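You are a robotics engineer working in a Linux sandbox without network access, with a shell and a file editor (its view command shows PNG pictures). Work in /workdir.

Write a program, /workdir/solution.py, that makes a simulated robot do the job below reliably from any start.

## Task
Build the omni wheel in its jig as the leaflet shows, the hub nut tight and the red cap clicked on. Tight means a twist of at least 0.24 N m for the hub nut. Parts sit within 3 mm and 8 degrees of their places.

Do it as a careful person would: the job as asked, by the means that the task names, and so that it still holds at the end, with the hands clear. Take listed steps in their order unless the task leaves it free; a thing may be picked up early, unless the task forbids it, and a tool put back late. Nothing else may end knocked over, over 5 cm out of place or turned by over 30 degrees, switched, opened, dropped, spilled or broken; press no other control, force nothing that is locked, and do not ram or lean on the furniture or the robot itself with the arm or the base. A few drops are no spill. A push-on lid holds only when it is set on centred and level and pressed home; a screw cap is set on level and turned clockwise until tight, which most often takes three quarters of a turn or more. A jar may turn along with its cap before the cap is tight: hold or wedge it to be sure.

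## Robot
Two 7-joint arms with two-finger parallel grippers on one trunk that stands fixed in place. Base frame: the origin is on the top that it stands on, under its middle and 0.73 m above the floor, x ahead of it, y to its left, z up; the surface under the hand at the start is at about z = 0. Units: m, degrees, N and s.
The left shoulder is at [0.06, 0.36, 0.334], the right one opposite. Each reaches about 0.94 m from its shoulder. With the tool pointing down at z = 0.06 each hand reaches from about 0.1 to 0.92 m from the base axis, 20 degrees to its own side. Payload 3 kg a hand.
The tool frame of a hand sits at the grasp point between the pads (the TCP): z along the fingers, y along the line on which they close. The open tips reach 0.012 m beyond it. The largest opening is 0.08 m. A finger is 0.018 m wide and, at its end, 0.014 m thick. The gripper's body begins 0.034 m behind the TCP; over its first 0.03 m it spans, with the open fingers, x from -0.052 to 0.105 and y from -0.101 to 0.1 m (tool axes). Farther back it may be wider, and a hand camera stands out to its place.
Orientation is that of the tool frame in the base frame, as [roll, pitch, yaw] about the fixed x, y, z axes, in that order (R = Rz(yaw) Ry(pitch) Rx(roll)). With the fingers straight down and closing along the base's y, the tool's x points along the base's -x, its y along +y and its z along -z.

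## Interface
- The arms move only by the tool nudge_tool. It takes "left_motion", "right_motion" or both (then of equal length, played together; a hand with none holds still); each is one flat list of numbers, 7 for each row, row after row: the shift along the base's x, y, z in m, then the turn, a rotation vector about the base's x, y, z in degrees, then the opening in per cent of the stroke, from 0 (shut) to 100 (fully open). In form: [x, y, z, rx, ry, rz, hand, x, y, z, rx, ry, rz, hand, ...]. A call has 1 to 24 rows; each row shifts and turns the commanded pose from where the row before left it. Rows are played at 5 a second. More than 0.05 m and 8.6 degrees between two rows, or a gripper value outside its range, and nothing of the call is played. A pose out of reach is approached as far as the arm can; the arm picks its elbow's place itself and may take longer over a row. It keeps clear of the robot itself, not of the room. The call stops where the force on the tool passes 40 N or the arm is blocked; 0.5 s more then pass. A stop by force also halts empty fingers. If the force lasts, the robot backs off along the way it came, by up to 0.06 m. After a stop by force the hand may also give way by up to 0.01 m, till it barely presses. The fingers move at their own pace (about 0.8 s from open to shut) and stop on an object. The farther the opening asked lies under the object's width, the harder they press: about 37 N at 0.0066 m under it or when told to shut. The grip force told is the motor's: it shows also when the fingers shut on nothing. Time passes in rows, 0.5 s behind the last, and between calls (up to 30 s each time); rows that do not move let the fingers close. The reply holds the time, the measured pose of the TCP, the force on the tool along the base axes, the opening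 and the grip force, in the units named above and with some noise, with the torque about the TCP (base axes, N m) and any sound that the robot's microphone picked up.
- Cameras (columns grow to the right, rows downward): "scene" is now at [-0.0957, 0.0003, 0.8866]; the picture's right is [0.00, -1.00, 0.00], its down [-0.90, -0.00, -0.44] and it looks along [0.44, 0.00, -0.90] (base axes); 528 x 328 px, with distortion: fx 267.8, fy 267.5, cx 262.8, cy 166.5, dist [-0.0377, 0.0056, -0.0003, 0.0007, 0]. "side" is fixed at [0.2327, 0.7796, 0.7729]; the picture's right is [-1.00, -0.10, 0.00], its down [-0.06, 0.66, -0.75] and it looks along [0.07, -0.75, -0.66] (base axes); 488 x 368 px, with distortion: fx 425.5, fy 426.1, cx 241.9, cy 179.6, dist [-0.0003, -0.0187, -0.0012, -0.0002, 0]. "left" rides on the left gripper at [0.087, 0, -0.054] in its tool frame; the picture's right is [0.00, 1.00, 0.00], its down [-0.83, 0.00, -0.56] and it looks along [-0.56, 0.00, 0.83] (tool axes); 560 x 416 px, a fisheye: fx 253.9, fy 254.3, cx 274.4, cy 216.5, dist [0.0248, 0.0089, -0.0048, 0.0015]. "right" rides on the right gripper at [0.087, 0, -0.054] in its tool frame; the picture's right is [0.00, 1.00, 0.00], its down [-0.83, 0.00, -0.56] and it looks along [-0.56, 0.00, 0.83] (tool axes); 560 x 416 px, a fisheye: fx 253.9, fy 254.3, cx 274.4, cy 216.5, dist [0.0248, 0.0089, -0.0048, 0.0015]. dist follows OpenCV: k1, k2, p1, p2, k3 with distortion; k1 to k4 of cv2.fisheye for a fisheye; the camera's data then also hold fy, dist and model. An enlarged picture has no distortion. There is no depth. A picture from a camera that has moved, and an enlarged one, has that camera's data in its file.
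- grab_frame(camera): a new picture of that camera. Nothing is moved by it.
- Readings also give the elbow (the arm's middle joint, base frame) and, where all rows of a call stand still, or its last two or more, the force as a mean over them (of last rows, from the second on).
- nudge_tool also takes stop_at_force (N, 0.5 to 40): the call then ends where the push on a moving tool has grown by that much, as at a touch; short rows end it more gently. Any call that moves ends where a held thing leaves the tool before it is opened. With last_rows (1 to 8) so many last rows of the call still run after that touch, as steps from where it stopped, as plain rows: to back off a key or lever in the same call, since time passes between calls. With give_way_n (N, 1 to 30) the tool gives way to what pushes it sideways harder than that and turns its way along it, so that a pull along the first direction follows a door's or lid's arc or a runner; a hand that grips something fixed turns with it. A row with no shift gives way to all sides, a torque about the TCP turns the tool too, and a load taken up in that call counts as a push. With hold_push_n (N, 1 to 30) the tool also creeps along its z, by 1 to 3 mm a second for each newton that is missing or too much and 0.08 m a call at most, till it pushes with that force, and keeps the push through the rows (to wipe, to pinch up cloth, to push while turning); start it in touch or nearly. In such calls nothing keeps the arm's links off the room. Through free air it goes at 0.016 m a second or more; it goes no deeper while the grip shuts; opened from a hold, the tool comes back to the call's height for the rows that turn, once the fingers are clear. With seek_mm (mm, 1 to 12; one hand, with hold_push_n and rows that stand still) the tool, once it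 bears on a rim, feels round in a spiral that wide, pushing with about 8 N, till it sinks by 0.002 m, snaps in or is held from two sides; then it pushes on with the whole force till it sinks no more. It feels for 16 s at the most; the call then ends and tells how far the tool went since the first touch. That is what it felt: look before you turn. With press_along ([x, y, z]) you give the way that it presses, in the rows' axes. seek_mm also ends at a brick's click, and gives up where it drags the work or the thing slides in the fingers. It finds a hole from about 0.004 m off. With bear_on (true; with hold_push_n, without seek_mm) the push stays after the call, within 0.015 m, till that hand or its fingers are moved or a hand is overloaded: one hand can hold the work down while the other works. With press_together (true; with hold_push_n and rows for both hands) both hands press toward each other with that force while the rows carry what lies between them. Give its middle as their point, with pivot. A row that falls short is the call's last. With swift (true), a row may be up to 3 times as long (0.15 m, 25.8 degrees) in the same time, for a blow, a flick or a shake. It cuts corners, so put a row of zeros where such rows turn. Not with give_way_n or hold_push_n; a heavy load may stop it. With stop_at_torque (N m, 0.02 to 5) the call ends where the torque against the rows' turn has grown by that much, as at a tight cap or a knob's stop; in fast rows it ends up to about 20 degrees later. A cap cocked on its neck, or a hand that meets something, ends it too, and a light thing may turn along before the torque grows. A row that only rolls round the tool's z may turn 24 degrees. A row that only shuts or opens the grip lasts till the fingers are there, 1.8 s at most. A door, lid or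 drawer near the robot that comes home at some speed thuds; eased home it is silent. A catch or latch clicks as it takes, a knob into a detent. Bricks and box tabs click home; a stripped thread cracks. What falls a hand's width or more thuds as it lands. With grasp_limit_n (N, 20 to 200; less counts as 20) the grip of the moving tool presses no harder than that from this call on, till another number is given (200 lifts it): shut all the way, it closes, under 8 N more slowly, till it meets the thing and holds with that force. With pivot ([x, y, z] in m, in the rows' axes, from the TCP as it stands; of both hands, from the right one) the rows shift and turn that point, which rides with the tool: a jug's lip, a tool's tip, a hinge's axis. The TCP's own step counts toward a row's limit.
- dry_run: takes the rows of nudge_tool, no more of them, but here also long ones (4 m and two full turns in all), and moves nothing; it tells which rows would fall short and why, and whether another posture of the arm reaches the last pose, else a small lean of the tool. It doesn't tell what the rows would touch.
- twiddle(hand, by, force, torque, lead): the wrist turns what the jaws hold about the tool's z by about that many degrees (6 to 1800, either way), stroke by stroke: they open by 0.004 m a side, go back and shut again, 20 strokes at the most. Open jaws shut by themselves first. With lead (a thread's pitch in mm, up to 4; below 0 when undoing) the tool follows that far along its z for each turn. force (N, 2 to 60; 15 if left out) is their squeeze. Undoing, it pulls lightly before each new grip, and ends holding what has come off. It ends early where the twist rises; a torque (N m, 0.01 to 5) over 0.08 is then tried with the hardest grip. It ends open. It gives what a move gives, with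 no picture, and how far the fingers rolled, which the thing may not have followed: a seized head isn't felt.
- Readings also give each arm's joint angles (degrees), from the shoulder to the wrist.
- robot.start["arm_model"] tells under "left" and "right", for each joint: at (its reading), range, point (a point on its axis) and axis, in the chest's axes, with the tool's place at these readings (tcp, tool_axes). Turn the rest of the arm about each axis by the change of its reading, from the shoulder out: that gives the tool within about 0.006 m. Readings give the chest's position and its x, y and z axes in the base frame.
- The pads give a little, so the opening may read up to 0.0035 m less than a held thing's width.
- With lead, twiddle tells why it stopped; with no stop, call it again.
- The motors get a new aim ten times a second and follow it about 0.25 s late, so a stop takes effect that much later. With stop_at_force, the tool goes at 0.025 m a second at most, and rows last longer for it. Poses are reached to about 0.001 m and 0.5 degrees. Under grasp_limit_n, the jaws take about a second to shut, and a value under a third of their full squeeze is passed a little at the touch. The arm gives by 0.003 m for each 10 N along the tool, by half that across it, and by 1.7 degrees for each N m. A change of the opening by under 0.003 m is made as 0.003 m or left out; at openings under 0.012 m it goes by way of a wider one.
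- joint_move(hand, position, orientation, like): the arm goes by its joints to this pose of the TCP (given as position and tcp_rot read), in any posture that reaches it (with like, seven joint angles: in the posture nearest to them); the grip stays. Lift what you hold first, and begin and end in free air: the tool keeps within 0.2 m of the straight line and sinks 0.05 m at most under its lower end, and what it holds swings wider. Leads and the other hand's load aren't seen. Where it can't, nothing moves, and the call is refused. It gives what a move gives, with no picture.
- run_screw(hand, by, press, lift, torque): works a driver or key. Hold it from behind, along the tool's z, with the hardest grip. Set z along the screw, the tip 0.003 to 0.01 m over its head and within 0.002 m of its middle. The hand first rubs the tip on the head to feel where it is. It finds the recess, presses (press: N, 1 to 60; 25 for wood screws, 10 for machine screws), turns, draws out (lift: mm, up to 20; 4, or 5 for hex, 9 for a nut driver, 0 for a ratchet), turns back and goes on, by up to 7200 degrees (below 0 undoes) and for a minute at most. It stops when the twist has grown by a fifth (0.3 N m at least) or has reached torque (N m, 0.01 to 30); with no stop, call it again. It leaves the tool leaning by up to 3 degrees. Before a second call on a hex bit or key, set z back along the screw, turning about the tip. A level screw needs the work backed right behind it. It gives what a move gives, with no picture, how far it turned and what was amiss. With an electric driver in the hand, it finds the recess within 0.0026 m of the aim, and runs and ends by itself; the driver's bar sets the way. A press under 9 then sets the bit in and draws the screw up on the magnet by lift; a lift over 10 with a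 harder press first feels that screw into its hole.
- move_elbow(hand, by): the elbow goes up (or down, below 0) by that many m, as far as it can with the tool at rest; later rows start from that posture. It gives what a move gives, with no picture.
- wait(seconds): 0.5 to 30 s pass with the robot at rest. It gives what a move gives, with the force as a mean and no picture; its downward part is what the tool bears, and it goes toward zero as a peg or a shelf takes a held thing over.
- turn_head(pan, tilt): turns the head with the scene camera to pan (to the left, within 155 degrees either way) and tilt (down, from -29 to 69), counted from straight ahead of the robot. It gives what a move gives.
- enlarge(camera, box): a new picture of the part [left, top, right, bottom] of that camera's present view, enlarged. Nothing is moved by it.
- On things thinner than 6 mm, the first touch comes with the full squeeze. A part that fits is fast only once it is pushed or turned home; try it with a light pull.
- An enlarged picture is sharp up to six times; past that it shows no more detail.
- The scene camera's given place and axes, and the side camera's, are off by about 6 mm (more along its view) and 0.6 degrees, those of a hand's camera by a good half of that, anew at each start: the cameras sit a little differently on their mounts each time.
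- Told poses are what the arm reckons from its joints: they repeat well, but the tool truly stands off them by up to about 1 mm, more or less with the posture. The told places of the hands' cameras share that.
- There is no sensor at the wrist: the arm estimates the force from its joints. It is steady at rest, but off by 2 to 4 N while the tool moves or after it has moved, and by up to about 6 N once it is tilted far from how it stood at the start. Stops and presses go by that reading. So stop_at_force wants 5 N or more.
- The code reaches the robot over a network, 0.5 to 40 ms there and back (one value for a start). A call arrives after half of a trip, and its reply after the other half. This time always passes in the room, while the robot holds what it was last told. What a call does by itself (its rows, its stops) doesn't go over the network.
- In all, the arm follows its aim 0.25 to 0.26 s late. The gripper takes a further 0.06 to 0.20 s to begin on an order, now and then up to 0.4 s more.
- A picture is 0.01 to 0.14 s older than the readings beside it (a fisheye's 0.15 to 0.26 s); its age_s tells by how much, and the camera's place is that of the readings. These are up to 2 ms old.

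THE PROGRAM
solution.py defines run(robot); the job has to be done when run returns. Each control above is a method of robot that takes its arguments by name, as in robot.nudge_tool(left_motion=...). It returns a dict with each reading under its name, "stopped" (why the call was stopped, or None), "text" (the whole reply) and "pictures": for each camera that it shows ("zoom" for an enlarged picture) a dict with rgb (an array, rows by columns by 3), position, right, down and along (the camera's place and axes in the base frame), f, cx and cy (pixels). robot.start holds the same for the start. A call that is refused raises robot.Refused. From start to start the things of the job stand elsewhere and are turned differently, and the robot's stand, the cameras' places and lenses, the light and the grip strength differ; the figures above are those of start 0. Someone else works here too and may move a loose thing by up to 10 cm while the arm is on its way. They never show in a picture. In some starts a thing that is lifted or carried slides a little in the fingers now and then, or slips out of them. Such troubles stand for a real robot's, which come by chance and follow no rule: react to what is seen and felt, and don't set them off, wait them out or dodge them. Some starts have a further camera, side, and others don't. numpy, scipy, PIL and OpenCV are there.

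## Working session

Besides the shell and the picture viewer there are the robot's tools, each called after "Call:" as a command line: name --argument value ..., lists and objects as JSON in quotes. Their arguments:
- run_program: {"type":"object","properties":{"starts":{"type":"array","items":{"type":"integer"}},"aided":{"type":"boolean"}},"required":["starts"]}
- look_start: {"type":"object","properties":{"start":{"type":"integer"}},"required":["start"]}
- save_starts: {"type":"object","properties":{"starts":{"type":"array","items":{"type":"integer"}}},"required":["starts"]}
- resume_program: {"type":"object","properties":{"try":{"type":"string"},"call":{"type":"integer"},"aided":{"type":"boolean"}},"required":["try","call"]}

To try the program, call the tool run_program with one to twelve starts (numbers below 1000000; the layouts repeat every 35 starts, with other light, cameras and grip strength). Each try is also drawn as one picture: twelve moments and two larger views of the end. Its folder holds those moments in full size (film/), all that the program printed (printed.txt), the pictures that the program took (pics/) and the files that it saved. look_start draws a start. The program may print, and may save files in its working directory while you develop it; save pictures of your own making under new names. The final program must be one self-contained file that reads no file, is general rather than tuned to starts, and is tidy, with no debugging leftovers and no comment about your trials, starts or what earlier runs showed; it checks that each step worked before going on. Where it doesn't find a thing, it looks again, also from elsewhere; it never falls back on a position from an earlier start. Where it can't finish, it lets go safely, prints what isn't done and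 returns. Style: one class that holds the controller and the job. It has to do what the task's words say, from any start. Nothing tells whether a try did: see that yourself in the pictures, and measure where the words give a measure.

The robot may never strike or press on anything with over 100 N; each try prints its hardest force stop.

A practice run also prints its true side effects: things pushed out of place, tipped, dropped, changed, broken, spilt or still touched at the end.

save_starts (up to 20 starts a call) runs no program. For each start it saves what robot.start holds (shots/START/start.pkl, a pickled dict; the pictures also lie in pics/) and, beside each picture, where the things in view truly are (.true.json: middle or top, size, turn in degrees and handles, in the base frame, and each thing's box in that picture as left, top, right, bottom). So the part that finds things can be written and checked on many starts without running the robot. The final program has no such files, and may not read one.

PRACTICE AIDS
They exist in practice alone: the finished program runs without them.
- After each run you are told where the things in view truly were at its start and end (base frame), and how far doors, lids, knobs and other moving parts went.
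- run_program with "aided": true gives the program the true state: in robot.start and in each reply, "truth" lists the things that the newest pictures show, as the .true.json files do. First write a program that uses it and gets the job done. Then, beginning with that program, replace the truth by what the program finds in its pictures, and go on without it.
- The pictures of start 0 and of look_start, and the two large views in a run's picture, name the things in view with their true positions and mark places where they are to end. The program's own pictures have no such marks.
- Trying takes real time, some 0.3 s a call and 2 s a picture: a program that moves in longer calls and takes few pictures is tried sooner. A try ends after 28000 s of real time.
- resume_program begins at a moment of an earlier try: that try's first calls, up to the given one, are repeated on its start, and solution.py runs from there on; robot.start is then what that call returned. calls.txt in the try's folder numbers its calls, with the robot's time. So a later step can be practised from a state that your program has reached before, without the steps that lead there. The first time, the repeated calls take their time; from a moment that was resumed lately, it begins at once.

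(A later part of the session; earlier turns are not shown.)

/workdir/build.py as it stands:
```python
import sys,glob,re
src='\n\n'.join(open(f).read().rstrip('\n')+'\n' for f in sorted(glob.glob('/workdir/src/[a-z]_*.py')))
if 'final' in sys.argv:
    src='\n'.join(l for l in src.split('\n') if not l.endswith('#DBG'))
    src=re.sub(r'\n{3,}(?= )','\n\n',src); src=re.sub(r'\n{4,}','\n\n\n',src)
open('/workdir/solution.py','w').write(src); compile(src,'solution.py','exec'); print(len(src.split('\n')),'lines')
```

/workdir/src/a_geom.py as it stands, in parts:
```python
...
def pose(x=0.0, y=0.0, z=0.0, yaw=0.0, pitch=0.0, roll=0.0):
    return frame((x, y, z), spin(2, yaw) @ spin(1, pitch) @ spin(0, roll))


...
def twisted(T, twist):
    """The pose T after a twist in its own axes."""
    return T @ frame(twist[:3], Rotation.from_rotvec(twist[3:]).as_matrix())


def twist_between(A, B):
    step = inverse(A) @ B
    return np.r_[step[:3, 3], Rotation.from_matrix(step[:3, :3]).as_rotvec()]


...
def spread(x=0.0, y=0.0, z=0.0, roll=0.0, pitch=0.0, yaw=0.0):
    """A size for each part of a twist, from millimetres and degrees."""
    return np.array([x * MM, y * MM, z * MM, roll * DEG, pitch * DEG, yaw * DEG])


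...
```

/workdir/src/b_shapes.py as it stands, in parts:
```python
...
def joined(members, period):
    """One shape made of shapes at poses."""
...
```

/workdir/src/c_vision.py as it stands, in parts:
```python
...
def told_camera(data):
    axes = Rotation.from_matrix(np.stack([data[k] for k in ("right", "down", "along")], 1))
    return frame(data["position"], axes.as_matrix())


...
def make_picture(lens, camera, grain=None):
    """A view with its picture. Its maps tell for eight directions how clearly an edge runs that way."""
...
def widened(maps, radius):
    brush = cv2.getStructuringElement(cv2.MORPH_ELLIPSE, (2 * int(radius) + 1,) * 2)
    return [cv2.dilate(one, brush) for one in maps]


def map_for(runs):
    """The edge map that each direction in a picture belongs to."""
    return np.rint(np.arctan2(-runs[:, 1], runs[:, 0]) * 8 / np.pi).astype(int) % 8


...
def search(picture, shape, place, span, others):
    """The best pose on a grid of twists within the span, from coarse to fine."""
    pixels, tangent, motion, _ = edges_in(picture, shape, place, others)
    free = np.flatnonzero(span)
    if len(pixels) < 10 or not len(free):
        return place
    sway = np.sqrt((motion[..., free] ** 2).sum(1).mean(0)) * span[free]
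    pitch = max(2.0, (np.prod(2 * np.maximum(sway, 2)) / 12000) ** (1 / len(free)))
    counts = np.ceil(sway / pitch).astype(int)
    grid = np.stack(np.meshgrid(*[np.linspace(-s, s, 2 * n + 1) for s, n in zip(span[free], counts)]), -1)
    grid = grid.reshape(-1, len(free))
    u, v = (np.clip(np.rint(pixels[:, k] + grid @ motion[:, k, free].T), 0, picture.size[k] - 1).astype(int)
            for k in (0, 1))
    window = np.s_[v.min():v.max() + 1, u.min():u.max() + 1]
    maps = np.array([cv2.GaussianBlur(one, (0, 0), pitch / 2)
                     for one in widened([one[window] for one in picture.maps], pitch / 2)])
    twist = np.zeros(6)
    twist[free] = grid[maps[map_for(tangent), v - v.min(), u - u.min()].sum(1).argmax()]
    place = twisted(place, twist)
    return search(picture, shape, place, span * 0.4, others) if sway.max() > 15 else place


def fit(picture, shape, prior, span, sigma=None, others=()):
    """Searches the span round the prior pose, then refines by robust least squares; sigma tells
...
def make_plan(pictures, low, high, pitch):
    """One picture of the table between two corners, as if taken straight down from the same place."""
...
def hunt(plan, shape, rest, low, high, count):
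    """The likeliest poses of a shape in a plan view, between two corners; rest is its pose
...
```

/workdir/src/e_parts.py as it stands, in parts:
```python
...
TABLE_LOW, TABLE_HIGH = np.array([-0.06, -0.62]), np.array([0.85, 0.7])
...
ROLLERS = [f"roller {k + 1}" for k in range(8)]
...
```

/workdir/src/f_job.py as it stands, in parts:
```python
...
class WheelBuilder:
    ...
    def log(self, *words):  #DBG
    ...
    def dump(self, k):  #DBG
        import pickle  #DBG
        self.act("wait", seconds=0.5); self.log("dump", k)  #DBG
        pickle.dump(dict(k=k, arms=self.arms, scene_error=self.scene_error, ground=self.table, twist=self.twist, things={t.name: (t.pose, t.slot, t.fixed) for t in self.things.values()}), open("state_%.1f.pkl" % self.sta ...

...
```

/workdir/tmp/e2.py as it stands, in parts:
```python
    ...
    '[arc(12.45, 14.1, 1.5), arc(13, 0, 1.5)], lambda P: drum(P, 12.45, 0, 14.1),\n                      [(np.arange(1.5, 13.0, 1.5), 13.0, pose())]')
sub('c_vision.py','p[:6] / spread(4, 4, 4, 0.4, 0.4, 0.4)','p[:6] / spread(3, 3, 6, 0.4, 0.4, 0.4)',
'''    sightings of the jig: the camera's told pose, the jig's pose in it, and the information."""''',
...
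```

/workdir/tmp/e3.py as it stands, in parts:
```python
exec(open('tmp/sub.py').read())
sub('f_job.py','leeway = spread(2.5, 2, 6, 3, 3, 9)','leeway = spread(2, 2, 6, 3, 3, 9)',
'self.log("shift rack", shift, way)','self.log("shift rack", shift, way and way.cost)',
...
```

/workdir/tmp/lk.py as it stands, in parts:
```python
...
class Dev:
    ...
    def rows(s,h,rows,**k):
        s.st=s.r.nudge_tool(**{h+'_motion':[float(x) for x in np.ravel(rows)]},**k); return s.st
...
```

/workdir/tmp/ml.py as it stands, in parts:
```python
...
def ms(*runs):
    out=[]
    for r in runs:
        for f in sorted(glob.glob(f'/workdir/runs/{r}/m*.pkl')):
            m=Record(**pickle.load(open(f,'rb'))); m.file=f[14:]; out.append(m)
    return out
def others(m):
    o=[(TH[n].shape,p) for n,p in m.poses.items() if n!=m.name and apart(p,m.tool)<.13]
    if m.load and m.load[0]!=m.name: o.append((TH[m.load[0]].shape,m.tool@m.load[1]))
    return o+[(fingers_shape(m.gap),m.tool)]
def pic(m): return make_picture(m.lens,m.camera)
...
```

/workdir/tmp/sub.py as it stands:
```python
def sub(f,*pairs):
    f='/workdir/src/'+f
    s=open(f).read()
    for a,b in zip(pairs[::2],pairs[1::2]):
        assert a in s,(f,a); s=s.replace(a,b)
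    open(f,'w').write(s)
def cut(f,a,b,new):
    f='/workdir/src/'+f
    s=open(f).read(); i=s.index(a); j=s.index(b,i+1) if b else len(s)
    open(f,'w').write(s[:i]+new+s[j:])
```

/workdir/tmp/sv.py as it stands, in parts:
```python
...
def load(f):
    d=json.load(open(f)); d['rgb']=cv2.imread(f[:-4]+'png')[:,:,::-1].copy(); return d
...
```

Call:
run_program --starts '[140,142,143,146,148,151]'

```text
start 140: the program did not end by itself; ended at 453 s after 350 calls; force stops 0; side effects: none; picture: runs/030_start140/film.png
truly, at the start (base frame, m): wheel hub middle [0.284, -0.353, 0.046], turned -147.0 degrees; roller carrier middle [0.174, 0.083, 0.008], turned -142.0 degrees; wheel roller middle [0.145, -0.107, 0.02], turned -61.0 degrees; wheel roller middle [0.17, -0.153, 0.02], turned -61.0 degrees; wheel roller middle [0.195, -0.199, 0.02], turned -61.0 degrees; wheel roller middle [0.22, -0.244, 0.02], turned -61.0 degrees; carrier cover middle [0.331, 0.131, 0.01], turned -104.0 degrees; roller carrier middle [0.269, 0.278, 0.008], turned -58.0 degrees; wheel roller middle [0.212, -0.071, 0.02], turned -61.0 degrees; wheel roller middle [0.237, -0.116, 0.02], turned -61.0 degrees; wheel roller middle [0.262, -0.162, 0.02], turned -61.0 degrees; wheel roller middle [0.287, -0.208, 0.02], turned -61.0 degrees; carrier cover middle [0.529, 0.32, 0.01], turned -109.0 degrees; hub nut middle [0.489, -0.351, 0.011], turned -76.0 degrees; hub cap middle [0.43, -0.283, 0.007], turned 52.0 degrees; second left window handle middle [0.929, 0.309, 0.447], turned to 0.0 degrees (shut 0.0, open 90.0)
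truly, at the end (base frame, m): wheel hub middle [0.33, 0.0, 0.054], turned -89.0 degrees; roller carrier middle [0.33, 0.0, 0.026], turned -177.0 degrees; wheel roller middle [0.146, -0.107, 0.02], turned -61.0 degrees; wheel roller middle [0.17, -0.153, 0.02], turned -61.0 degrees; wheel roller middle [0.196, -0.198, 0.02], turned -61.0 degrees; wheel roller middle [0.221, -0.244, 0.02], turned -61.0 degrees; carrier cover middle [0.33, 0.0, 0.044], turned -87.0 degrees; roller carrier middle [0.269, 0.278, 0.008], turned -58.0 degrees; wheel roller middle [0.328, 0.042, 0.031], turned -86.0 degrees; wheel roller middle [0.332, -0.042, 0.031], turned 93.0 degrees; wheel roller middle [0.371, 0.002, 0.031], turned -177.0 degrees; wheel roller middle [0.288, -0.002, 0.031], turned -177.0 degrees; carrier cover middle [0.529, 0.32, 0.01], turned -109.0 degrees; hub nut middle [0.489, -0.351, 0.011], turned -76.0 degrees; hub cap middle [0.43, -0.283, 0.007], turned 52.0 degrees; roller holder middle [0.217, -0.158, 0.011], turned -61.0 degrees
truly, parts that move: second left window handle turns from 0 (shut) to 90 (open) degrees: 0 at the start, 0 to 0 on the way, 0 at the end; second right window handle turns from 0 (shut) to 90 (open) degrees: 0 at the start, 0 to 0 on the way, 0 at the end

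start 142: the program ran to its end; ended at 954 s after 656 calls; force stops 0; side effects: none; picture: runs/030_start142/film.png
truly, at the start (base frame, m): wheel hub middle [0.741, -0.075, 0.046], turned -75.0 degrees; roller carrier middle [0.194, -0.222, 0.008], turned -7.0 degrees; wheel roller middle [0.523, -0.099, 0.02], turned 4.0 degrees; wheel roller middle [0.575, -0.095, 0.02], turned 4.0 degrees; wheel roller middle [0.627, -0.092, 0.02], turned 4.0 degrees; wheel roller middle [0.679, -0.089, 0.02], turned 4.0 degrees; carrier cover middle [0.155, 0.005, 0.01], turned -173.0 degrees; roller carrier middle [0.011, -0.169, 0.008], turned 8.0 degrees; wheel roller middle [0.518, -0.023, 0.02], turned 4.0 degrees; wheel roller middle [0.57, -0.019, 0.02], turned 4.0 degrees; wheel roller middle [0.622, -0.016, 0.02], turned 4.0 degrees; wheel roller middle [0.674, -0.013, 0.02], turned 4.0 degrees; carrier cover middle [0.08, 0.164, 0.01], turned 18.0 degrees; hub nut middle [0.662, 0.103, 0.011], turned 17.0 degrees; hub cap middle [0.332, -0.195, 0.007], turned 176.0 degrees; wheel leaflet middle [0.422, 0.278, 0.133], turned -4.0 degrees
truly, at the end (base frame, m): wheel hub middle [0.35, -0.02, 0.054], turned -91.0 degrees; roller carrier middle [0.35, -0.02, 0.026], turned 0.0 degrees; wheel roller middle [0.308, -0.02, 0.031], turned -180.0 degrees; wheel roller middle [0.351, 0.022, 0.031], turned 90.0 degrees; wheel roller middle [0.38, -0.05, 0.066], turned -45.0 degrees; wheel roller middle [0.321, 0.01, 0.066], turned -46.0 degrees; carrier cover middle [0.35, -0.02, 0.044], turned 180.0 degrees; roller carrier middle [0.35, -0.02, 0.062], turned 134.0 degrees; wheel roller middle [0.351, -0.061, 0.031], turned -90.0 degrees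; wheel roller middle [0.392, -0.019, 0.031], turned 0.0 degrees; wheel roller middle [0.32, -0.049, 0.066], turned 44.0 degrees; wheel roller middle [0.38, 0.009, 0.066], turned 44.0 degrees; carrier cover middle [0.35, -0.02, 0.08], turned -46.0 degrees; hub nut middle [0.35, -0.02, 0.1], turned 9.0 degrees; hub cap middle [0.35, -0.02, 0.11], turned -171.0 degrees; second right window handle middle [0.659, 0.579, 0.447], turned to 0.0 degrees (shut 0.0, open 90.0)
truly, parts that move: second right window handle turns from 0 (shut) to 90 (open) degrees: 0 at the start, 0 to 0 on the way, 0 at the end
The wheel is built; the nut bore a twist of 0.49 N m.

start 143: the program ran to its end; ended at 1128 s after 844 calls; force stops 0; side effects: none; picture: runs/030_start143/film.png
truly, at the start (base frame, m): wheel hub middle [0.303, -0.471, 0.046], turned 101.0 degrees; roller carrier middle [0.196, -0.02, 0.008], turned -151.0 degrees; wheel roller middle [0.26, -0.23, 0.02], turned -93.0 degrees; wheel roller middle [0.257, -0.282, 0.02], turned -93.0 degrees; wheel roller middle [0.254, -0.334, 0.02], turned -93.0 degrees; wheel roller middle [0.251, -0.386, 0.02], turned -93.0 degrees; carrier cover middle [0.335, 0.052, 0.01], turned -1.0 degrees; roller carrier middle [0.158, 0.227, 0.008], turned -154.0 degrees; wheel roller middle [0.335, -0.234, 0.02], turned -93.0 degrees; wheel roller middle [0.332, -0.286, 0.02], turned -93.0 degrees; wheel roller middle [0.33, -0.338, 0.02], turned -93.0 degrees; wheel roller middle [0.327, -0.39, 0.02], turned -93.0 degrees; carrier cover middle [0.44, 0.208, 0.01], turned 127.0 degrees; hub nut middle [0.148, -0.24, 0.011], turned 6.0 degrees; hub cap middle [0.451, -0.394, 0.007], turned -10.0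 degrees; wheel leaflet middle [0.626, -0.117, 0.133], turned -87.0 degrees
truly, at the end (base frame, m): wheel hub middle [0.33, -0.1, 0.054], turned 179.0 degrees; roller carrier middle [0.33, -0.1, 0.026], turned -180.0 degrees; wheel roller middle [0.288, -0.1, 0.031], turned -180.0 degrees; wheel roller middle [0.3, -0.069, 0.066], turned -45.0 degrees; wheel roller middle [0.3, -0.129, 0.066], turned 44.0 degrees; wheel roller middle [0.358, -0.13, 0.066], turned -46.0 degrees; carrier cover middle [0.33, -0.1, 0.044], turned 0.0 degrees; roller carrier middle [0.33, -0.1, 0.062], turned 134.0 degrees; wheel roller middle [0.33, -0.058, 0.031], turned -90.0 degrees; wheel roller middle [0.33, -0.141, 0.031], turned -90.0 degrees; wheel roller middle [0.371, -0.099, 0.031], turned 0.0 degrees; wheel roller middle [0.359, -0.071, 0.066], turned -136.0 degrees; carrier cover middle [0.33, -0.1, 0.08], turned 44.0 degrees; hub nut middle [0.33, -0.1, 0.1], turned 8.0 degrees; hub cap middle [0.33, -0.1, 0.11], turned 34.0 degrees
The wheel is built; the nut bore a twist of 0.46 N m.

start 146: the program did not end by itself; ended at 375 s after 309 calls; force stops 0; side effects: none; picture: runs/030_start146/film.png
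truly, at the start (base frame, m): wheel hub middle [0.112, -0.231, 0.046], turned -14.0 degrees; roller carrier middle [0.233, 0.09, 0.008], turned 83.0 degrees; wheel roller middle [0.297, -0.215, 0.02], turned -91.0 degrees; wheel roller middle [0.296, -0.267, 0.02], turned -91.0 degrees; wheel roller middle [0.295, -0.319, 0.02], turned -91.0 degrees; wheel roller middle [0.293, -0.371, 0.02], turned -91.0 degrees; carrier cover middle [0.387, 0.03, 0.01], turned -89.0 degrees; roller carrier middle [0.259, 0.241, 0.008], turned 87.0 degrees; wheel roller middle [0.373, -0.217, 0.02], turned -91.0 degrees; wheel roller middle [0.372, -0.269, 0.02], turned -91.0 degrees; wheel roller middle [0.371, -0.321, 0.02], turned -91.0 degrees; wheel roller middle [0.369, -0.373, 0.02], turned -91.0 degrees; carrier cover middle [0.457, 0.3, 0.01], turned 12.0 degrees; hub nut middle [0.186, -0.349, 0.011], turned -88.0 degrees; hub cap middle [0.438, -0.412, 0.007], turned -4.0 degrees; wheel leaflet middle [0.578, -0.111, 0.133], turned -90.0 degrees
truly, at the end (base frame, m): wheel hub middle [0.33, -0.1, 0.054], turned -1.0 degrees; roller carrier middle [0.33, -0.1, 0.026], turned 88.0 degrees; wheel roller middle [0.372, -0.102, 0.031], turned -2.0 degrees; wheel roller middle [0.329, -0.143, 0.031], turned -92.0 degrees; wheel roller middle [0.295, -0.319, 0.02], turned -91.0 degrees; wheel roller middle [0.294, -0.371, 0.02], turned -91.0 degrees; carrier cover middle [0.388, 0.03, 0.01], turned -89.0 degrees; roller carrier middle [0.259, 0.241, 0.008], turned 87.0 degrees; wheel roller middle [0.332, -0.059, 0.031], turned -92.0 degrees; wheel roller middle [0.288, -0.099, 0.031], turned 178.0 degrees; wheel roller middle [0.371, -0.321, 0.02], turned -91.0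 degrees; wheel roller middle [0.37, -0.373, 0.02], turned -91.0 degrees; carrier cover middle [0.457, 0.3, 0.01], turned 12.0 degrees; hub nut middle [0.186, -0.349, 0.011], turned -88.0 degrees; hub cap middle [0.438, -0.412, 0.007], turned -4.0 degrees; wheel leaflet middle [0.578, -0.111, 0.133], turned -90.0 degrees

start 148: the program did not end by itself; ended at 337 s after 277 calls; force stops 0; side effects: none; picture: runs/030_start148/film.png
truly, at the start (base frame, m): wheel hub middle [0.138, -0.053, 0.046], turned 13.0 degrees; roller carrier middle [0.186, 0.097, 0.008], turned -174.0 degrees; wheel roller middle [0.275, -0.177, 0.02], turned -113.0 degrees; wheel roller middle [0.255, -0.225, 0.02], turned -113.0 degrees; wheel roller middle [0.235, -0.273, 0.02], turned -113.0 degrees; wheel roller middle [0.214, -0.32, 0.02], turned -113.0 degrees; carrier cover middle [0.374, 0.092, 0.01], turned 141.0 degrees; roller carrier middle [0.04, 0.17, 0.008], turned 24.0 degrees; wheel roller middle [0.345, -0.206, 0.02], turned -113.0 degrees; wheel roller middle [0.325, -0.254, 0.02], turned -113.0 degrees; wheel roller middle [0.304, -0.302, 0.02], turned -113.0 degrees; wheel roller middle [0.284, -0.35, 0.02], turned -113.0 degrees; carrier cover middle [0.27, 0.321, 0.01], turned -128.0 degrees; hub nut middle [0.433, -0.073, 0.011], turned -150.0 degrees; hub cap middle [0.274, -0.504, 0.007], turned -43.0 degrees; wheel leaflet middle [0.59, -0.039, 0.133], turned -90.0 degrees
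truly, at the end (base frame, m): wheel hub middle [0.28, -0.05, 0.054], turned 0.0 degrees; roller carrier middle [0.28, -0.05, 0.026], turned -180.0 degrees; wheel roller middle [0.239, -0.051, 0.031], turned -180.0 degrees; wheel roller middle [0.322, -0.05, 0.031], turned 1.0 degrees; wheel roller middle [0.236, -0.273, 0.02], turned -113.0 degrees; wheel roller middle [0.215, -0.32, 0.02], turned -113.0 degrees; carrier cover middle [0.376, 0.091, 0.01], turned 140.0 degrees; roller carrier middle [0.04, 0.17, 0.008], turned 24.0 degrees; wheel roller middle [0.28, -0.009, 0.031], turned -90.0 degrees; wheel roller middle [0.281, -0.092, 0.031], turned -89.0 degrees; wheel roller middle [0.305, -0.303, 0.02], turned -113.0 degrees; wheel roller middle [0.285, -0.351, 0.02], turned -113.0 degrees; carrier cover middle [0.27, 0.321, 0.01], turned -128.0 degrees; hub nut middle [0.433, -0.073, 0.011], turned -150.0 degrees; hub cap middle [0.274, -0.504, 0.007], turned -43.0 degrees; wheel leaflet middle [0.59, -0.039, 0.133], turned -90.0 degrees

start 151: the program ran to its end; ended at 1103 s after 781 calls; force stops 0; side effects: none; picture: runs/030_start151/film.png
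truly, at the start (base frame, m): wheel hub middle [0.206, -0.063, 0.046], turned -22.0 degrees; roller carrier middle [0.117, 0.115, 0.008], turned -99.0 degrees; wheel roller middle [0.319, 0.051, 0.02], turned -94.0 degrees; wheel roller middle [0.315, -0.001, 0.02], turned -94.0 degrees; wheel roller middle [0.312, -0.052, 0.02], turned -94.0 degrees; wheel roller middle [0.308, -0.104, 0.02], turned -94.0 degrees; carrier cover middle [0.252, 0.329, 0.01], turned -40.0 degrees; roller carrier middle [0.13, 0.482, 0.008], turned 95.0 degrees; wheel roller middle [0.394, 0.046, 0.02], turned -94.0 degrees; wheel roller middle [0.391, -0.006, 0.02], turned -94.0 degrees; wheel roller middle [0.388, -0.057, 0.02], turned -94.0 degrees; wheel roller middle [0.384, -0.109, 0.02], turned -94.0 degrees; carrier cover middle [0.366, 0.589, 0.01], turned 104.0 degrees; hub nut middle [0.144, -0.2, 0.011], turned 7.0 degrees; hub cap middle [0.568, -0.009, 0.007], turned 76.0 degrees; wheel leaflet middle [0.559, 0.261, 0.133], turned -93.0 degrees
truly, at the end (base frame, m): wheel hub middle [0.33, 0.2, 0.054], turned -1.0 degrees; roller carrier middle [0.33, 0.2, 0.026], turned -1.0 degrees; wheel roller middle [0.331, 0.242, 0.031], turned -91.0 degrees; wheel roller middle [0.372, 0.199, 0.031], turned -1.0 degrees; wheel roller middle [0.36, 0.229, 0.066], turned -136.0 degrees; wheel roller middle [0.299, 0.172, 0.066], turned -136.0 degrees; carrier cover middle [0.33, 0.2, 0.044], turned -91.0 degrees; roller carrier middle [0.33, 0.2, 0.062], turned 44.0 degrees; wheel roller middle [0.359, 0.17, 0.066], turned -46.0 degrees; wheel roller middle [0.288, 0.201, 0.031], turned -1.0 degrees; wheel roller middle [0.33, 0.159, 0.031], turned -91.0 degrees; wheel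 roller middle [0.3, 0.23, 0.066], turned -46.0 degrees; carrier cover middle [0.33, 0.2, 0.08], turned 44.0 degrees; hub nut middle [0.33, 0.2, 0.1], turned 43.0 degrees; hub cap middle [0.33, 0.2, 0.11], turned 90.0 degrees
The wheel is built; the nut bore a twist of 0.52 N m.
```

```bash
cd /workdir && for s in 140 146 148; do echo == $s; cat runs/030_start$s/printed.txt | tail; tail -8 runs/030_start$s/log.txt | cut -c1-170; tail -3 runs/030_start$s/calls.txt | cut -c1-200; done; free -g; cat /sys/fs/cgroup/memory.max /sys/fs/cgroup/memory.events /sys/fs/cgroup/memory.peak 2>/dev/null; df -h /workdir | tail -1
```

```text
== 140
 421.9 STEP yellow carrier
 421.9 pick yellow carrier right (271.8 278.0 15.0 | 180.0 0.0 -148.4) [71.6 41.1 -0 97.9 0 41 40.1] 2.02
 434.4    see yellow carrier (268.5 277.4 0.2 | 0.0 0.0 31.5) off [-3.1 1.2 0.2 0 0 -0.1] score 0.92 cover 1.00
 439.6    see yellow carrier (268.7 277.3 0.2 | 0.0 0.0 31.5) off [0.1 -0.1 0 0 0 -0] score 0.91 cover 0.94
 441.2    gap 57.80 31.70
 449.4 TEST DROP yellow carrier
 449.4 LOST yellow carrier (268.8 277.3 75.2 | 180.0 -0.1 -148.5)
 449.4 pick yellow carrier right (268.5 277.4 15.2 | 180.0 -0.0 -148.5) [71.8 40.9 0 98.3 -0 40.8 40.4] 1.36
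348 451.8 s nudge_tool
349 452.8 s wait
350 452.9 s enlarge
== 146
 352.8 STEP blue cover
 352.8 pick blue cover left (385.0 28.1 23.5 | -180.0 -0.0 -178.9) [45.6 14.8 -0 144 0 21.3 46.7] 1.13
 356.5    see blue cover (387.0 30.0 -0.4 | -0.0 0.0 0.9) off [2 1.8 -0.4 -0 0 -0.2] score 0.90 cover 1.00
 361.6    see blue cover (387.0 29.7 -0.2 | 0.0 -0.0 0.9) off [-0 -0.2 0.2 0 -0 0] score 0.82 cover 0.80
 363.4    gap 30.60 39.00
 371.1 TEST DROP blue cover
 371.1 LOST blue cover (387.1 29.8 83.0 | -180.0 0.2 -179.0)
 371.1 pick blue cover left (387.0 30.0 23.1 | -180.0 -0.0 -179.1) [45.2 14.9 0 143.9 -0 21.2 46.2] 1.07
307 373.5 s nudge_tool
308 374.6 s wait
309 374.6 s enlarge
== 148
 316.9 STEP blue cover
 316.9 pick blue cover left (372.9 91.4 23.5 | -180.0 0.0 -129.6) [40.7 9.2 -0 153.6 0 17.2 91] 1.20
 320.5    see blue cover (374.9 92.4 0.4 | -0.0 0.0 50.5) off [2.1 -0.9 0.4 -0 0 0.2] score 0.87 cover 1.00
 325.5    see blue cover (374.7 92.2 0.3 | -0.0 0.0 50.6) off [-0.2 0 -0.1 -0 0 0] score 0.81 cover 0.79
 326.8    gap 30.70 26.10
 334.2 TEST DROP blue cover
 334.2 LOST blue cover (374.7 92.2 83.5 | 180.0 0.1 -129.7)
 334.2 pick blue cover left (374.9 92.4 23.9 | -180.0 -0.0 -129.5) [40.4 9.2 0 153.4 0 17.4 90.9] 1.13
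275 336.4 s nudge_tool
276 337.4 s wait
277 337.4 s enlarge
               total        used        free      shared  buff/cache   available
Mem:               3           0           2           0           1           3
Swap:              0           0           0
/dev/vda        252G   12G   70G  15% /
```

```bash
cd /workdir && cat > tmp/h8.py <<'EOF'
exec(open('/workdir/tmp/ml.py').read())
import tracemalloc,collections
M=ms('030_start143')
worst=collections.defaultdict(lambda:(0,0))
for m in M:
    if m.name=='rack': S=joined([(TH['rack'].shape,pose())]+[(TH[n].shape,TH[n].slot) for n in m.slots],180)
    else: S=TH[m.name].shape
    key=(m.name.split()[0] if m.name.startswith('roller') else m.name.split()[-1],tuple((m.span/spread(*[1]*6)).round().astype(int).tolist()))
    if key in worst: continue
    P=pic(m); O=others(m); tell=np.r_[np.ones(4), m.name not in ROLLERS, S.period > 0]
    tracemalloc.start(); t=time.time()
    fit(P,S,m.prior,m.span*tell,m.sigma*tell,O)
    worst[key]=(tracemalloc.get_traced_memory()[1]>>20,round(time.time()-t,1)); tracemalloc.stop()
    print(key,worst[key],flush=True)
EOF
OMP_NUM_THREADS=1 timeout 550 python3 tmp/h8.py
```

```text
('jig', (28, 28, 18, 0, 0, 3)) (252, 0.4)
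('jig', (14, 14, 18, 0, 0, 3)) (254, 0.2)
('hub', (12, 12, 0, 0, 0, 8)) (153, 0.2)
('hub', (4, 4, 0, 0, 0, 4)) (31, 0.1)
('hub', (10, 2, 10, 0, 12, 0)) (389, 0.4)
('jig', (3, 3, 0, 0, 0, 2)) (7, 0.0)
('hub', (3, 3, 4, 0, 0, 4)) (211, 0.2)
('carrier', (12, 12, 0, 0, 0, 8)) (206, 0.2)
('carrier', (4, 4, 0, 0, 0, 4)) (21, 0.0)
('carrier', (10, 2, 10, 0, 12, 0)) (310, 0.2)
('hub', (3, 3, 0, 0, 0, 2)) (16, 0.1)
('carrier', (3, 3, 4, 0, 0, 4)) (284, 0.2)
('rack', (12, 12, 0, 0, 0, 8)) (552, 0.8)
('roller', (2, 2, 0, 0, 0, 2)) (8, 0.0)
('roller', (4, 4, 0, 0, 0, 4)) (32, 0.1)
('roller', (10, 10, 5, 12, 12, 6)) (220, 0.2)
('roller', (10, 10, 5, 12, 12, 8)) (196, 0.2)
('roller', (10, 2, 10, 0, 12, 0)) (33, 0.1)
('carrier', (3, 3, 0, 0, 0, 2)) (24, 0.1)
('roller', (3, 3, 4, 0, 0, 4)) (74, 0.1)
('cover', (12, 12, 0, 0, 0, 8)) (197, 0.2)
('cover', (4, 4, 0, 0, 0, 4)) (24, 0.0)
('cover', (12, 12, 5, 12, 12, 12)) (2030, 2.8)
('cover', (10, 10, 5, 12, 12, 8)) (1256, 1.0)
('cover', (10, 2, 10, 0, 12, 0)) (234, 0.2)
('cover', (3, 3, 4, 0, 0, 4)) (313, 0.3)
('carrier', (12, 12, 5, 12, 12, 12)) (2094, 2.1)
('carrier', (10, 10, 5, 12, 12, 8)) (1346, 1.0)
('nut', (12, 12, 0, 0, 0, 8)) (22, 0.1)
('nut', (4, 4, 0, 0, 0, 4)) (3, 0.0)
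('nut', (12, 12, 5, 12, 12, 12)) (350, 0.4)
('nut', (10, 10, 5, 12, 12, 8)) (432, 0.4)
('nut', (10, 2, 10, 0, 12, 0)) (152, 0.2)
('nut', (3, 3, 5, 0, 0, 0)) (76, 0.1)
('nut', (3, 3, 4, 0, 0, 4)) (82, 0.1)
('cap', (12, 12, 0, 0, 0, 8)) (23, 0.0)
('cap', (4, 4, 0, 0, 0, 4)) (5, 0.0)
('cap', (12, 12, 5, 12, 12, 12)) (265, 0.3)
('cap', (10, 10, 5, 12, 12, 8)) (276, 0.3)
('cap', (10, 2, 10, 0, 12, 0)) (125, 0.1)
('nut', (3, 3, 0, 0, 0, 2)) (5, 0.1)
('cap', (3, 3, 4, 0, 0, 4)) (52, 0.1)
```

```bash
cd /workdir && for s in 142 143 151; do echo == $s; grep -A9 "TEST DROP" runs/030_start$s/log.txt | grep -v "TEST DROP\|via\|^--" | grep -B1 -A3 "LOST" | cut -c1-150 | grep -v "^--\|see rack\|peck"; done | head -120
```

```text
== 142
 168.1 LOST roller 5 (518.8 -22.5 94.4 | 179.9 0.1 -176.6)
 168.1 pick roller 5 left (519.0 -22.5 34.4 | 180.0 0.0 -176.5) [39.8 28.7 -0 116.8 -0.1 34.4 43.3] 0.39
 172.0    see roller 5 (520.2 -22.3 19.1 | 0.2 -0.0 3.9) off [0.5 0.1 0.1 0.2 -0 0.3] score 0.80 cover 0.83
 179.8    gap 37.10 25.50
 187.7 LOST roller 5 (520.4 -22.6 94.3 | 179.9 0.1 -176.2)
 187.7 pick roller 5 left (520.2 -22.4 34.6 | 179.8 0.0 -176.1) [39.8 28.9 -0 116.5 -0.3 34.8 43.9] 0.40
 191.7    see roller 5 (519.0 -22.7 19.0 | 0.3 -0.1 3.8) off [-0.3 0 0 0.2 0 0.2] score 0.79 cover 0.88
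 205.8    see blue carrier (350.9 -19.3 18.0 | 0.0 0.0 -90.2) off [0.1 0.1 -0.2 0 0 0] score 0.87 cover 0.90
 337.1 LOST blue cover (155.9 4.7 83.5 | 180.0 -0.2 7.4)
 337.1 pick blue cover right (155.7 5.1 23.8 | 180.0 -0.0 7.5) [66.9 5.4 7.7 159.8 -3 14.9 -110] 1.34
 340.5    see blue cover (155.7 5.0 0.2 | 0.2 0.2 -172.5) off [0.1 0 -0.1 0.2 0.2 0.1] score 0.85 cover 1.00
 349.4    see blue cover (155.4 5.2 0.4 | 0.2 0.1 -172.5) off [0.3 -0.2 0.2 -0 -0.1 -0] score 0.80 cover 0.80
 358.9    see blue carrier (350.6 -19.2 18.4 | 0.1 -0.1 -88.6) off [0 1 -0.1 0 -0 -0.1] score 0.83 cover 0.77
 413.6 LOST yellow carrier (40.6 -129.3 74.2 | -179.9 0.0 -126.7)
 413.6 pick yellow carrier left (39.9 -129.7 13.9 | -180.0 0.0 -127.0) [21.4 49 66.1 133 -68.5 47.8 -170] 8.17
 423.2    see yellow carrier (10.7 -168.7 -0.0 | -0.1 -0.1 7.8) off [0.1 -0 0.1 -0.1 -0.1 -0.2] score 0.92 cover 1.00
 431.5    see yellow carrier (10.8 -168.7 -0.2 | -0.0 -0.2 7.8) off [0 -0.1 -0.2 0 -0.1 -0] score 0.89 cover 1.00
 455.2 pick yellow carrier left (180.0 -120.0 15.0 | 180.0 0.0 -0.0) [70.5 19.5 4.9 137.9 -4.2 22.7 -101] 1.46
 668.4 LOST nut (662.4 103.3 74.3 | 179.9 0.1 -119.3)
 668.4 pick nut right (662.3 103.4 14.4 | 180.0 0.0 -119.6) [37.5 57.3 0 67.9 -0 54.8 -22.8] 0.44
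 672.7    see nut (661.8 102.5 0.4 | 0.1 -0.3 60.4) off [-1 -0 0 0.1 -0.2 0] score 0.85 cover 1.00
 678.2    see nut (662.0 102.7 0.9 | 0.1 -0.2 60.4) off [0.3 -0.1 0.5 -0 0.1 -0] score 0.78 cover 1.00
 693.4      stopped: stopped in row 3 (right hand): touch
 921.7 LOST cap (332.4 -195.0 74.5 | 179.8 0.0 120.5)
 921.7 pick cap left (332.4 -194.7 14.9 | -180.0 0.0 120.4) [63.8 33.7 0 111.7 -0 34.6 4.3] 0.34
 926.1    see cap (332.4 -194.9 -0.2 | -0.3 -0.6 -59.6) off [0.2 -0.1 -0 -0.3 -0.6 0] score 0.73 cover 1.00
 931.5    see cap (332.6 -195.6 -0.7 | 0.1 -1.1 -59.6) off [0.7 -0.2 -0.5 0.4 -0.5 -0] score 0.75 cover 1.00
== 143
 290.2 LOST roller 4 (334.8 -233.3 97.4 | -180.0 -19.9 -93.3)
 290.2 pick roller 4 right (335.6 -233.5 37.8 | -179.9 -20.1 -93.3) [28.7 -3.7 0.2 164.7 -31.3 34 -29.4] 2.34
 294.3    see roller 4 (336.1 -233.7 19.9 | 0.1 0.1 87.2) off [0.5 0 -0.5 0.2 0 0.7] score 0.66 cover 0.81
 302.8    gap 36.80 26.30
 310.7 LOST roller 4 (336.1 -233.9 97.8 | -179.9 -20.3 -92.8)
 310.7 pick roller 4 right (336.2 -233.6 37.8 | 179.9 -20.1 -92.8) [28.5 -3.6 0.4 164.6 -31.3 34.1 -30] 2.34
 314.7    see roller 4 (335.5 -233.6 19.5 | 0.0 0.2 86.7) off [0.6 0.4 -0.7 0.2 -0 0.1] score 0.76 cover 0.81
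 329.2    see roller 4 (329.5 -58.0 110.3 | -0.1 -0.2 90.7) off [0.3 0.2 0.1 -0 -0 -0.2] score 0.87 cover 0.58
 457.9 LOST blue cover (334.8 52.6 83.8 | -179.9 0.0 178.7)
 457.9 pick blue cover left (334.8 52.4 23.6 | 180.0 -0.0 178.7) [48.3 9.2 -0 153.6 0 17.3 46.9] 1.08
 461.0    see blue cover (334.7 52.2 -0.1 | 0.1 0.1 -1.3) off [-0.2 -0.2 -0.2 0.1 0.1 0] score 0.88 cover 1.00
 470.0    see blue cover (334.8 52.1 -0.1 | 0.1 0.0 -1.4) off [0.1 -0.2 -0 -0 -0.1 -0.1] score 0.87 cover 0.80
 479.2    see blue carrier (329.7 -99.8 17.9 | 0.1 -0.1 94.2) off [-0.2 0.2 -0.2 0.1 -0 1.6] score 0.83 cover 0.77
 534.3 LOST yellow carrier (158.4 227.0 75.5 | 180.0 0.0 -64.5)
 534.3 pick yellow carrier right (158.0 226.9 15.8 | -180.0 -0.0 -64.5) [80.5 30.7 -0 117 -0 32.2 -35] 4.48
 537.6    see yellow carrier (158.3 226.9 1.1 | -0.1 0.1 115.5) off [-0.1 -0.3 0.3 -0.1 0.1 -0] score 0.90 cover 1.00
 546.5    see yellow carrier (158.1 226.9 0.9 | -0.0 0.1 115.6) off [0.1 0.2 -0.2 0.1 0 0.1] score 0.88 cover 0.93
 562.1      stopped: stopped in row 5 (right hand): touch
 800.8 LOST nut (147.9 -240.1 76.5 | 180.0 19.8 59.6)
 800.8 pick nut left (147.8 -239.7 16.2 | 180.0 20.0 59.6) [52.9 33.8 26.5 124.7 0.3 10.4 -47] 6.57
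 811.9    see nut (147.4 -239.4 -0.2 | -0.1 -0.0 -120.4) off [0 -0.6 -0 -0.1 -0 -0] score 0.82 cover 1.00
 817.4    see nut (147.3 -239.4 -0.0 | 0.1 0.1 -120.4) off [-0 -0.1 0.2 0.2 0.1 -0] score 0.77 cover 1.00
 834.9 pick nut left (180.0 -160.0 14.0 | 180.0 0.0 75.1) [73.9 23.8 2.9 130.2 -2.7 26.1 -26] 0.75
1094.4 LOST cap (451.3 -394.0 76.4 | -180.0 0.0 179.6)
1094.4 pick cap right (451.4 -393.7 15.8 | -180.0 0.0 179.6) [-4.8 8.6 -0.1 156.9 0 14.5 -4.5] 0.27
1098.6    see cap (451.2 -393.1 0.9 | -0.3 0.0 -0.4) off [-0.2 0.6 0.1 -0.3 0 -0] score 0.86 cover 1.00
1104.0    see cap (451.4 -392.9 1.0 | -0.1 -0.2 -0.4) off [0.2 0.2 0 0.2 -0.2 0] score 0.81 cover 1.00
== 151
 255.4 LOST roller 8 (317.8 51.4 95.0 | 179.8 0.1 -93.6)
 255.4 pick roller 8 right (317.8 51.6 34.8 | 180.0 -0.0 -93.6) [57.9 15.4 0.1 140.1 -0 24.6 -28.5] 0.46
 259.2    see roller 8 (317.1 50.7 19.0 | -0.0 0.1 86.6) off [-0.1 0.5 -0.4 -0.1 0 0.2] score 0.79 cover 0.81
 267.4    gap 36.90 32.00
 275.1 LOST roller 8 (317.3 51.0 94.3 | 179.9 0.1 -93.2)
 275.1 pick roller 8 right (317.1 50.8 34.5 | -180.0 -0.1 -93.4) [58 15.3 -0 140.3 -0.1 24.5 -28.5] 0.45
 279.0    see roller 8 (317.0 50.7 18.7 | 0.2 0.2 86.5) off [0.2 0.1 -0.2 0.1 -0 -0] score 0.73 cover 0.79
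 293.4    see roller 8 (329.6 241.3 110.6 | -0.2 -0.1 89.5) off [0.1 0.1 -0.3 -0 0 -0.1] score 0.91 cover 0.57
 435.8 LOST blue cover (250.8 328.2 83.9 | 179.8 0.0 -39.8)
 435.8 pick blue cover right (250.6 328.6 23.7 | 180.0 0.0 -39.6) [46.7 54.5 36.3 83.6 -36.5 54 -47] 2.28
 438.9    see blue cover (250.2 328.9 0.2 | 0.1 -0.0 140.4) off [0.5 0 0 0.1 -0 0] score 0.88 cover 1.00
 449.0    see blue cover (250.1 329.0 0.1 | 0.2 -0.1 140.5) off [0.2 0 -0.1 0.1 -0 0.1] score 0.84 cover 0.79
 458.2    see blue carrier (329.3 200.4 17.9 | -0.0 0.1 90.4) off [0.3 1.9 0.1 0 0 0.4] score 0.83 cover 0.76
 496.6 LOST yellow carrier (161.1 520.2 76.1 | -179.9 -44.8 -130.9)
 496.6 pick yellow carrier left (161.6 519.6 16.3 | -180.0 -45.0 -130.8) [-47 4.9 -7.3 162.7 -3.7 57.4 -2] 7.43
 500.2    see yellow carrier (134.6 489.6 -0.2 | 0.2 -0.2 4.7) off [5.3 6.6 0.3 0.1 -0.2 0.4] score 0.88 cover 1.00
 508.4    see yellow carrier (134.1 489.3 -0.4 | 0.1 -0.2 4.6) off [-0.5 -0.3 -0.2 -0.1 0.1 -0] score 0.89 cover 1.00
 531.6 pick yellow carrier right (300.0 400.0 15.0 | -180.0 0.0 -90.0) [72.5 69.9 0 44.4 -0 65.7 -17.5] 2.18
 786.5 LOST nut (143.6 -200.9 73.5 | -179.9 -0.2 90.4)
 786.5 pick nut left (143.8 -200.7 13.4 | -180.0 0.0 90.3) [81.1 27.7 0.4 123.2 -0.3 29.1 -8] 5.20
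 790.8    see nut (143.4 -200.2 -0.6 | -0.0 -0.3 -89.7) off [-0.5 -0.4 0 -0 -0.3 -0] score 0.69 cover 1.00
 796.1    see nut (143.4 -200.0 -0.6 | -0.1 -0.2 -89.7) off [-0.2 -0 -0 -0 0 0] score 0.72 cover 1.00
1041.0 LOST cap (567.7 -9.1 76.6 | -179.8 19.9 -104.7)
1041.0 pick cap right (567.3 -8.7 16.2 | 180.0 20.0 -104.7) [6.9 34.8 25.9 122.1 1.7 12.3 -50] 6.58
1048.5    see cap (568.2 -8.3 -0.0 | -0.0 0.2 75.3) off [0.6 -0.8 0.1 -0 0.2 0] score 0.82 cover 1.00
1053.7    see cap (568.1 -7.8 0.2 | -0.0 0.1 75.3) off [0.4 0.2 0.2 0 -0.1 -0] score 0.85 cover 1.00
```

```bash
cd /workdir && cp -r src old/src5 && cat > tmp/e.py <<'EOF'
exec(open('tmp/sub.py').read())
sub('c_vision.py','''    grid = grid.reshape(-1, len(free))
    u, v = (np.clip(np.rint(pixels[:, k] + grid @ motion[:, k, free].T), 0, picture.size[k] - 1).astype(int)
            for k in (0, 1))
    window = np.s_[v.min():v.max() + 1, u.min():u.max() + 1]
    maps = np.array([cv2.GaussianBlur(one, (0, 0), pitch / 2)
                     for one in widened([one[window] for one in picture.maps], pitch / 2)])
    twist = np.zeros(6)
    twist[free] = grid[maps[map_for(tangent), v - v.min(), u - u.min()].sum(1).argmax()]
    place = twisted(place, twist)
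''','''    grid = grid.reshape(-1, len(free))
    maps = np.array([cv2.GaussianBlur(one, (0, 0), pitch / 2) for one in widened(picture.maps, pitch / 2)])
    ways, support = map_for(tangent), []
    for twists in np.array_split(grid, len(grid) // 200 + 1):
        u, v = (np.clip(np.rint(pixels[:, k] + twists @ motion[:, k, free].T), 0, picture.size[k] - 1).astype(int)
                for k in (0, 1))
        support.extend(maps[ways, v, u].sum(1))
    place = twisted(place, grid[np.argmax(support)] @ np.eye(6)[free])
''')
EOF
python3 tmp/e.py; cat > tmp/h9.py <<'EOF'
exec(open('/workdir/tmp/ml.py').read())
import tracemalloc
M=ms('030_start143'); rows=[]
for m in M[::3]:
    if m.name=='rack': S=joined([(TH['rack'].shape,pose())]+[(TH[n].shape,TH[n].slot) for n in m.slots],180)
    else: S=TH[m.name].shape
    P=pic(m); O=others(m); tell=np.r_[np.ones(4), m.name not in ROLLERS, S.period > 0]
    tracemalloc.start(); t=time.time()
    s=max((fit(P,S,m.prior,sh*m.span*tell,m.sigma*tell,O) for sh in (0,.3,1)),key=lambda s:s.score)
    rows.append((tracemalloc.get_traced_memory()[1]>>20,round(time.time()-t,1),round(np.abs(twist_between(s.pose,m.pose)[:3]).max()*1e3,2),round(s.score-m.score,3),m.name,P.size.tolist())); tracemalloc.stop()
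for k in range(3): print(sorted(rows,key=lambda r:-r[k])[:4])
print(np.mean([r[1] for r in rows]))
EOF
OMP_NUM_THREADS=1 timeout 550 python3 tmp/h9.py
```

```text
[(21, 1.3, np.float64(0.01), np.float64(-0.003), 'blue cover', [560, 560]), (20, 0.6, np.float64(0.0), np.float64(0.0), 'roller 5', [560, 560]), (19, 0.7, np.float64(0.0), np.float64(0.0), 'nut', [560, 560]), (18, 0.6, np.float64(0.04), np.float64(-0.016), 'hub', [560, 560])]
[(21, 1.3, np.float64(0.01), np.float64(-0.003), 'blue cover', [560, 560]), (16, 0.8, np.float64(0.0), np.float64(0.0), 'rack', [560, 560]), (17, 0.8, np.float64(0.0), np.float64(0.0), 'rack', [560, 560]), (17, 0.8, np.float64(0.0), np.float64(0.0), 'rack', [560, 560])]
[(15, 0.6, np.float64(0.09), np.float64(-0.012), 'hub', [560, 560]), (18, 0.6, np.float64(0.04), np.float64(-0.016), 'hub', [560, 560]), (15, 0.5, np.float64(0.03), np.float64(-0.007), 'hub', [560, 560]), (15, 0.6, np.float64(0.03), np.float64(-0.004), 'hub', [560, 560])]
0.37346938775510213
```

```bash
cd /workdir && cat > tmp/e.py <<'EOF'
exec(open('tmp/sub.py').read())
sub('c_vision.py','''    maps = np.array([cv2.GaussianBlur(one, (0, 0), pitch / 2) for one in widened(picture.maps, pitch / 2)])
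    ways, support = map_for(tangent), []
    for twists in np.array_split(grid, len(grid) // 200 + 1):
        u, v = (np.clip(np.rint(pixels[:, k] + twists @ motion[:, k, free].T), 0, picture.size[k] - 1).astype(int)
                for k in (0, 1))
        support.extend(maps[ways, v, u].sum(1))
''','''    play = np.abs(motion) @ span
    low, high = np.clip([(pixels - play).min(0), (pixels + play).max(0) + 1], 0, picture.size - 1).astype(int)
    window = [one[low[1]:high[1] + 1, low[0]:high[0] + 1] for one in picture.maps]
    maps = np.array([cv2.GaussianBlur(one, (0, 0), pitch / 2) for one in widened(window, pitch / 2)])
    ways, support = map_for(tangent), []
    for twists in np.array_split(grid, len(grid) // 200 + 1):
        u, v = (np.clip(np.rint(pixels[:, k] + twists @ motion[:, k, free].T), low[k], high[k]).astype(int) - low[k]
                for k in (0, 1))
        support.extend(maps[ways, v, u].sum(1))
''')
sub('f_job.py','''self.log("dump", k)  #DBG''','''import resource; self.log("dump", k, "rss", resource.getrusage(0).ru_maxrss >> 10)  #DBG''')
EOF
python3 tmp/e.py; OMP_NUM_THREADS=1 timeout 550 python3 tmp/h9.py; python3 build.py; echo '{"until":1}' > tmp/drop.json
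```

```text
[(18, 1.3, np.float64(0.01), np.float64(-0.003), 'blue cover', [560, 560]), (16, 0.9, np.float64(0.0), np.float64(0.0), 'rack', [560, 560]), (15, 0.9, np.float64(0.0), np.float64(0.0), 'rack', [560, 560]), (14, 0.9, np.float64(0.0), np.float64(0.0), 'rack', [560, 560])]
[(18, 1.3, np.float64(0.01), np.float64(-0.003), 'blue cover', [560, 560]), (14, 0.9, np.float64(0.0), np.float64(0.0), 'rack', [560, 560]), (15, 0.9, np.float64(0.0), np.float64(0.0), 'rack', [560, 560]), (16, 0.9, np.float64(0.0), np.float64(0.0), 'rack', [560, 560])]
[(9, 0.6, np.float64(0.09), np.float64(-0.012), 'hub', [560, 560]), (10, 0.6, np.float64(0.04), np.float64(-0.016), 'hub', [560, 560]), (9, 0.5, np.float64(0.03), np.float64(-0.007), 'hub', [560, 560]), (9, 0.6, np.float64(0.03), np.float64(-0.004), 'hub', [560, 560])]
0.38163265306122457
1730 lines
```

Call:
run_program --starts '[152]'

```text
start 152: the program ran to its end; ended at 125 s after 92 calls; force stops 0; side effects: none; picture: runs/031_start152/film.png
truly, at the start (base frame, m): wheel hub middle [0.395, 0.245, 0.046], turned -154.0 degrees; roller carrier middle [0.024, 0.497, 0.008], turned 66.0 degrees; wheel roller middle [0.122, 0.107, 0.02], turned -79.0 degrees; wheel roller middle [0.132, 0.056, 0.02], turned -79.0 degrees; wheel roller middle [0.142, 0.005, 0.02], turned -79.0 degrees; wheel roller middle [0.153, -0.046, 0.02], turned -79.0 degrees; carrier cover middle [0.314, 0.395, 0.01], turned -169.0 degrees; roller carrier middle [0.28, 0.569, 0.008], turned 87.0 degrees; wheel roller middle [0.197, 0.122, 0.02], turned -79.0 degrees; wheel roller middle [0.207, 0.071, 0.02], turned -79.0 degrees; wheel roller middle [0.217, 0.02, 0.02], turned -79.0 degrees; wheel roller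 middle [0.227, -0.031, 0.02], turned -79.0 degrees; carrier cover middle [0.443, 0.587, 0.01], turned -14.0 degrees; hub nut middle [0.292, -0.138, 0.011], turned 43.0 degrees; hub cap middle [0.399, -0.054, 0.007], turned 21.0 degrees; wheel leaflet middle [0.557, 0.268, 0.133], turned -93.0 degrees
truly, at the end (base frame, m): wheel hub middle [0.28, 0.25, 0.054], turned 180.0 degrees; roller carrier middle [0.024, 0.497, 0.008], turned 66.0 degrees; wheel roller middle [0.122, 0.107, 0.02], turned -79.0 degrees; wheel roller middle [0.132, 0.056, 0.02], turned -79.0 degrees; wheel roller middle [0.142, 0.005, 0.02], turned -79.0 degrees; wheel roller middle [0.153, -0.046, 0.02], turned -79.0 degrees; carrier cover middle [0.314, 0.395, 0.01], turned -169.0 degrees; roller carrier middle [0.28, 0.569, 0.008], turned 87.0 degrees; wheel roller middle [0.197, 0.122, 0.02], turned -79.0 degrees; wheel roller middle [0.207, 0.071, 0.02], turned -79.0 degrees; wheel roller middle [0.217, 0.02, 0.02], turned -79.0 degrees; wheel roller middle [0.227, -0.031, 0.02], turned -79.0 degrees; carrier cover middle [0.443, 0.587, 0.01], turned -14.0 degrees; hub nut middle [0.292, -0.138, 0.011], turned 43.0 degrees; hub cap middle [0.399, -0.054, 0.007], turned 21.0 degrees
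truly, parts that move: second right window handle turns from 0 (shut) to 90 (open) degrees: 0 at the start, 0 to 0 on the way, 0 at the end
The wheel is built; the nut bore a twist of 0.00 N m.
```

```bash
cd /workdir && grep dump runs/031_start152/log.txt; cat > tmp/h10.py <<'EOF'
exec(open('/workdir/tmp/ml.py').read())
import tracemalloc
d=pickle.load(open('/workdir/shots/12/start.pkl','rb'))['pictures']['scene']
tracemalloc.start()
def peak(n): print(n,[v>>20 for v in tracemalloc.get_traced_memory()]); tracemalloc.reset_peak()
P=[make_picture(d,told_camera(d))]; peak('pic')
V=make_plan(P,TABLE_LOW-.05,TABLE_HIGH+(.25,.1),.00125); peak('plan')
for n in ('leaflet','rack','blue cover','hub','cap'):
    for r in TH[n].rests: t=time.time(); hunt(V,TH[n].shape,r,TABLE_LOW,TABLE_HIGH,6); peak(n+' %.1f'%(time.time()-t))
EOF
OMP_NUM_THREADS=1 timeout 550 python3 tmp/h10.py
```

```text
  85.8 dump 0 rss 341
 120.7 dump 1 rss 341
pic [3, 15]
plan [39, 192]
leaflet 3.8 [39, 91]
rack 3.8 [39, 91]
blue cover 2.6 [39, 91]
hub 1.7 [39, 91]
hub 15.4 [39, 98]
cap 0.3 [39, 91]
```

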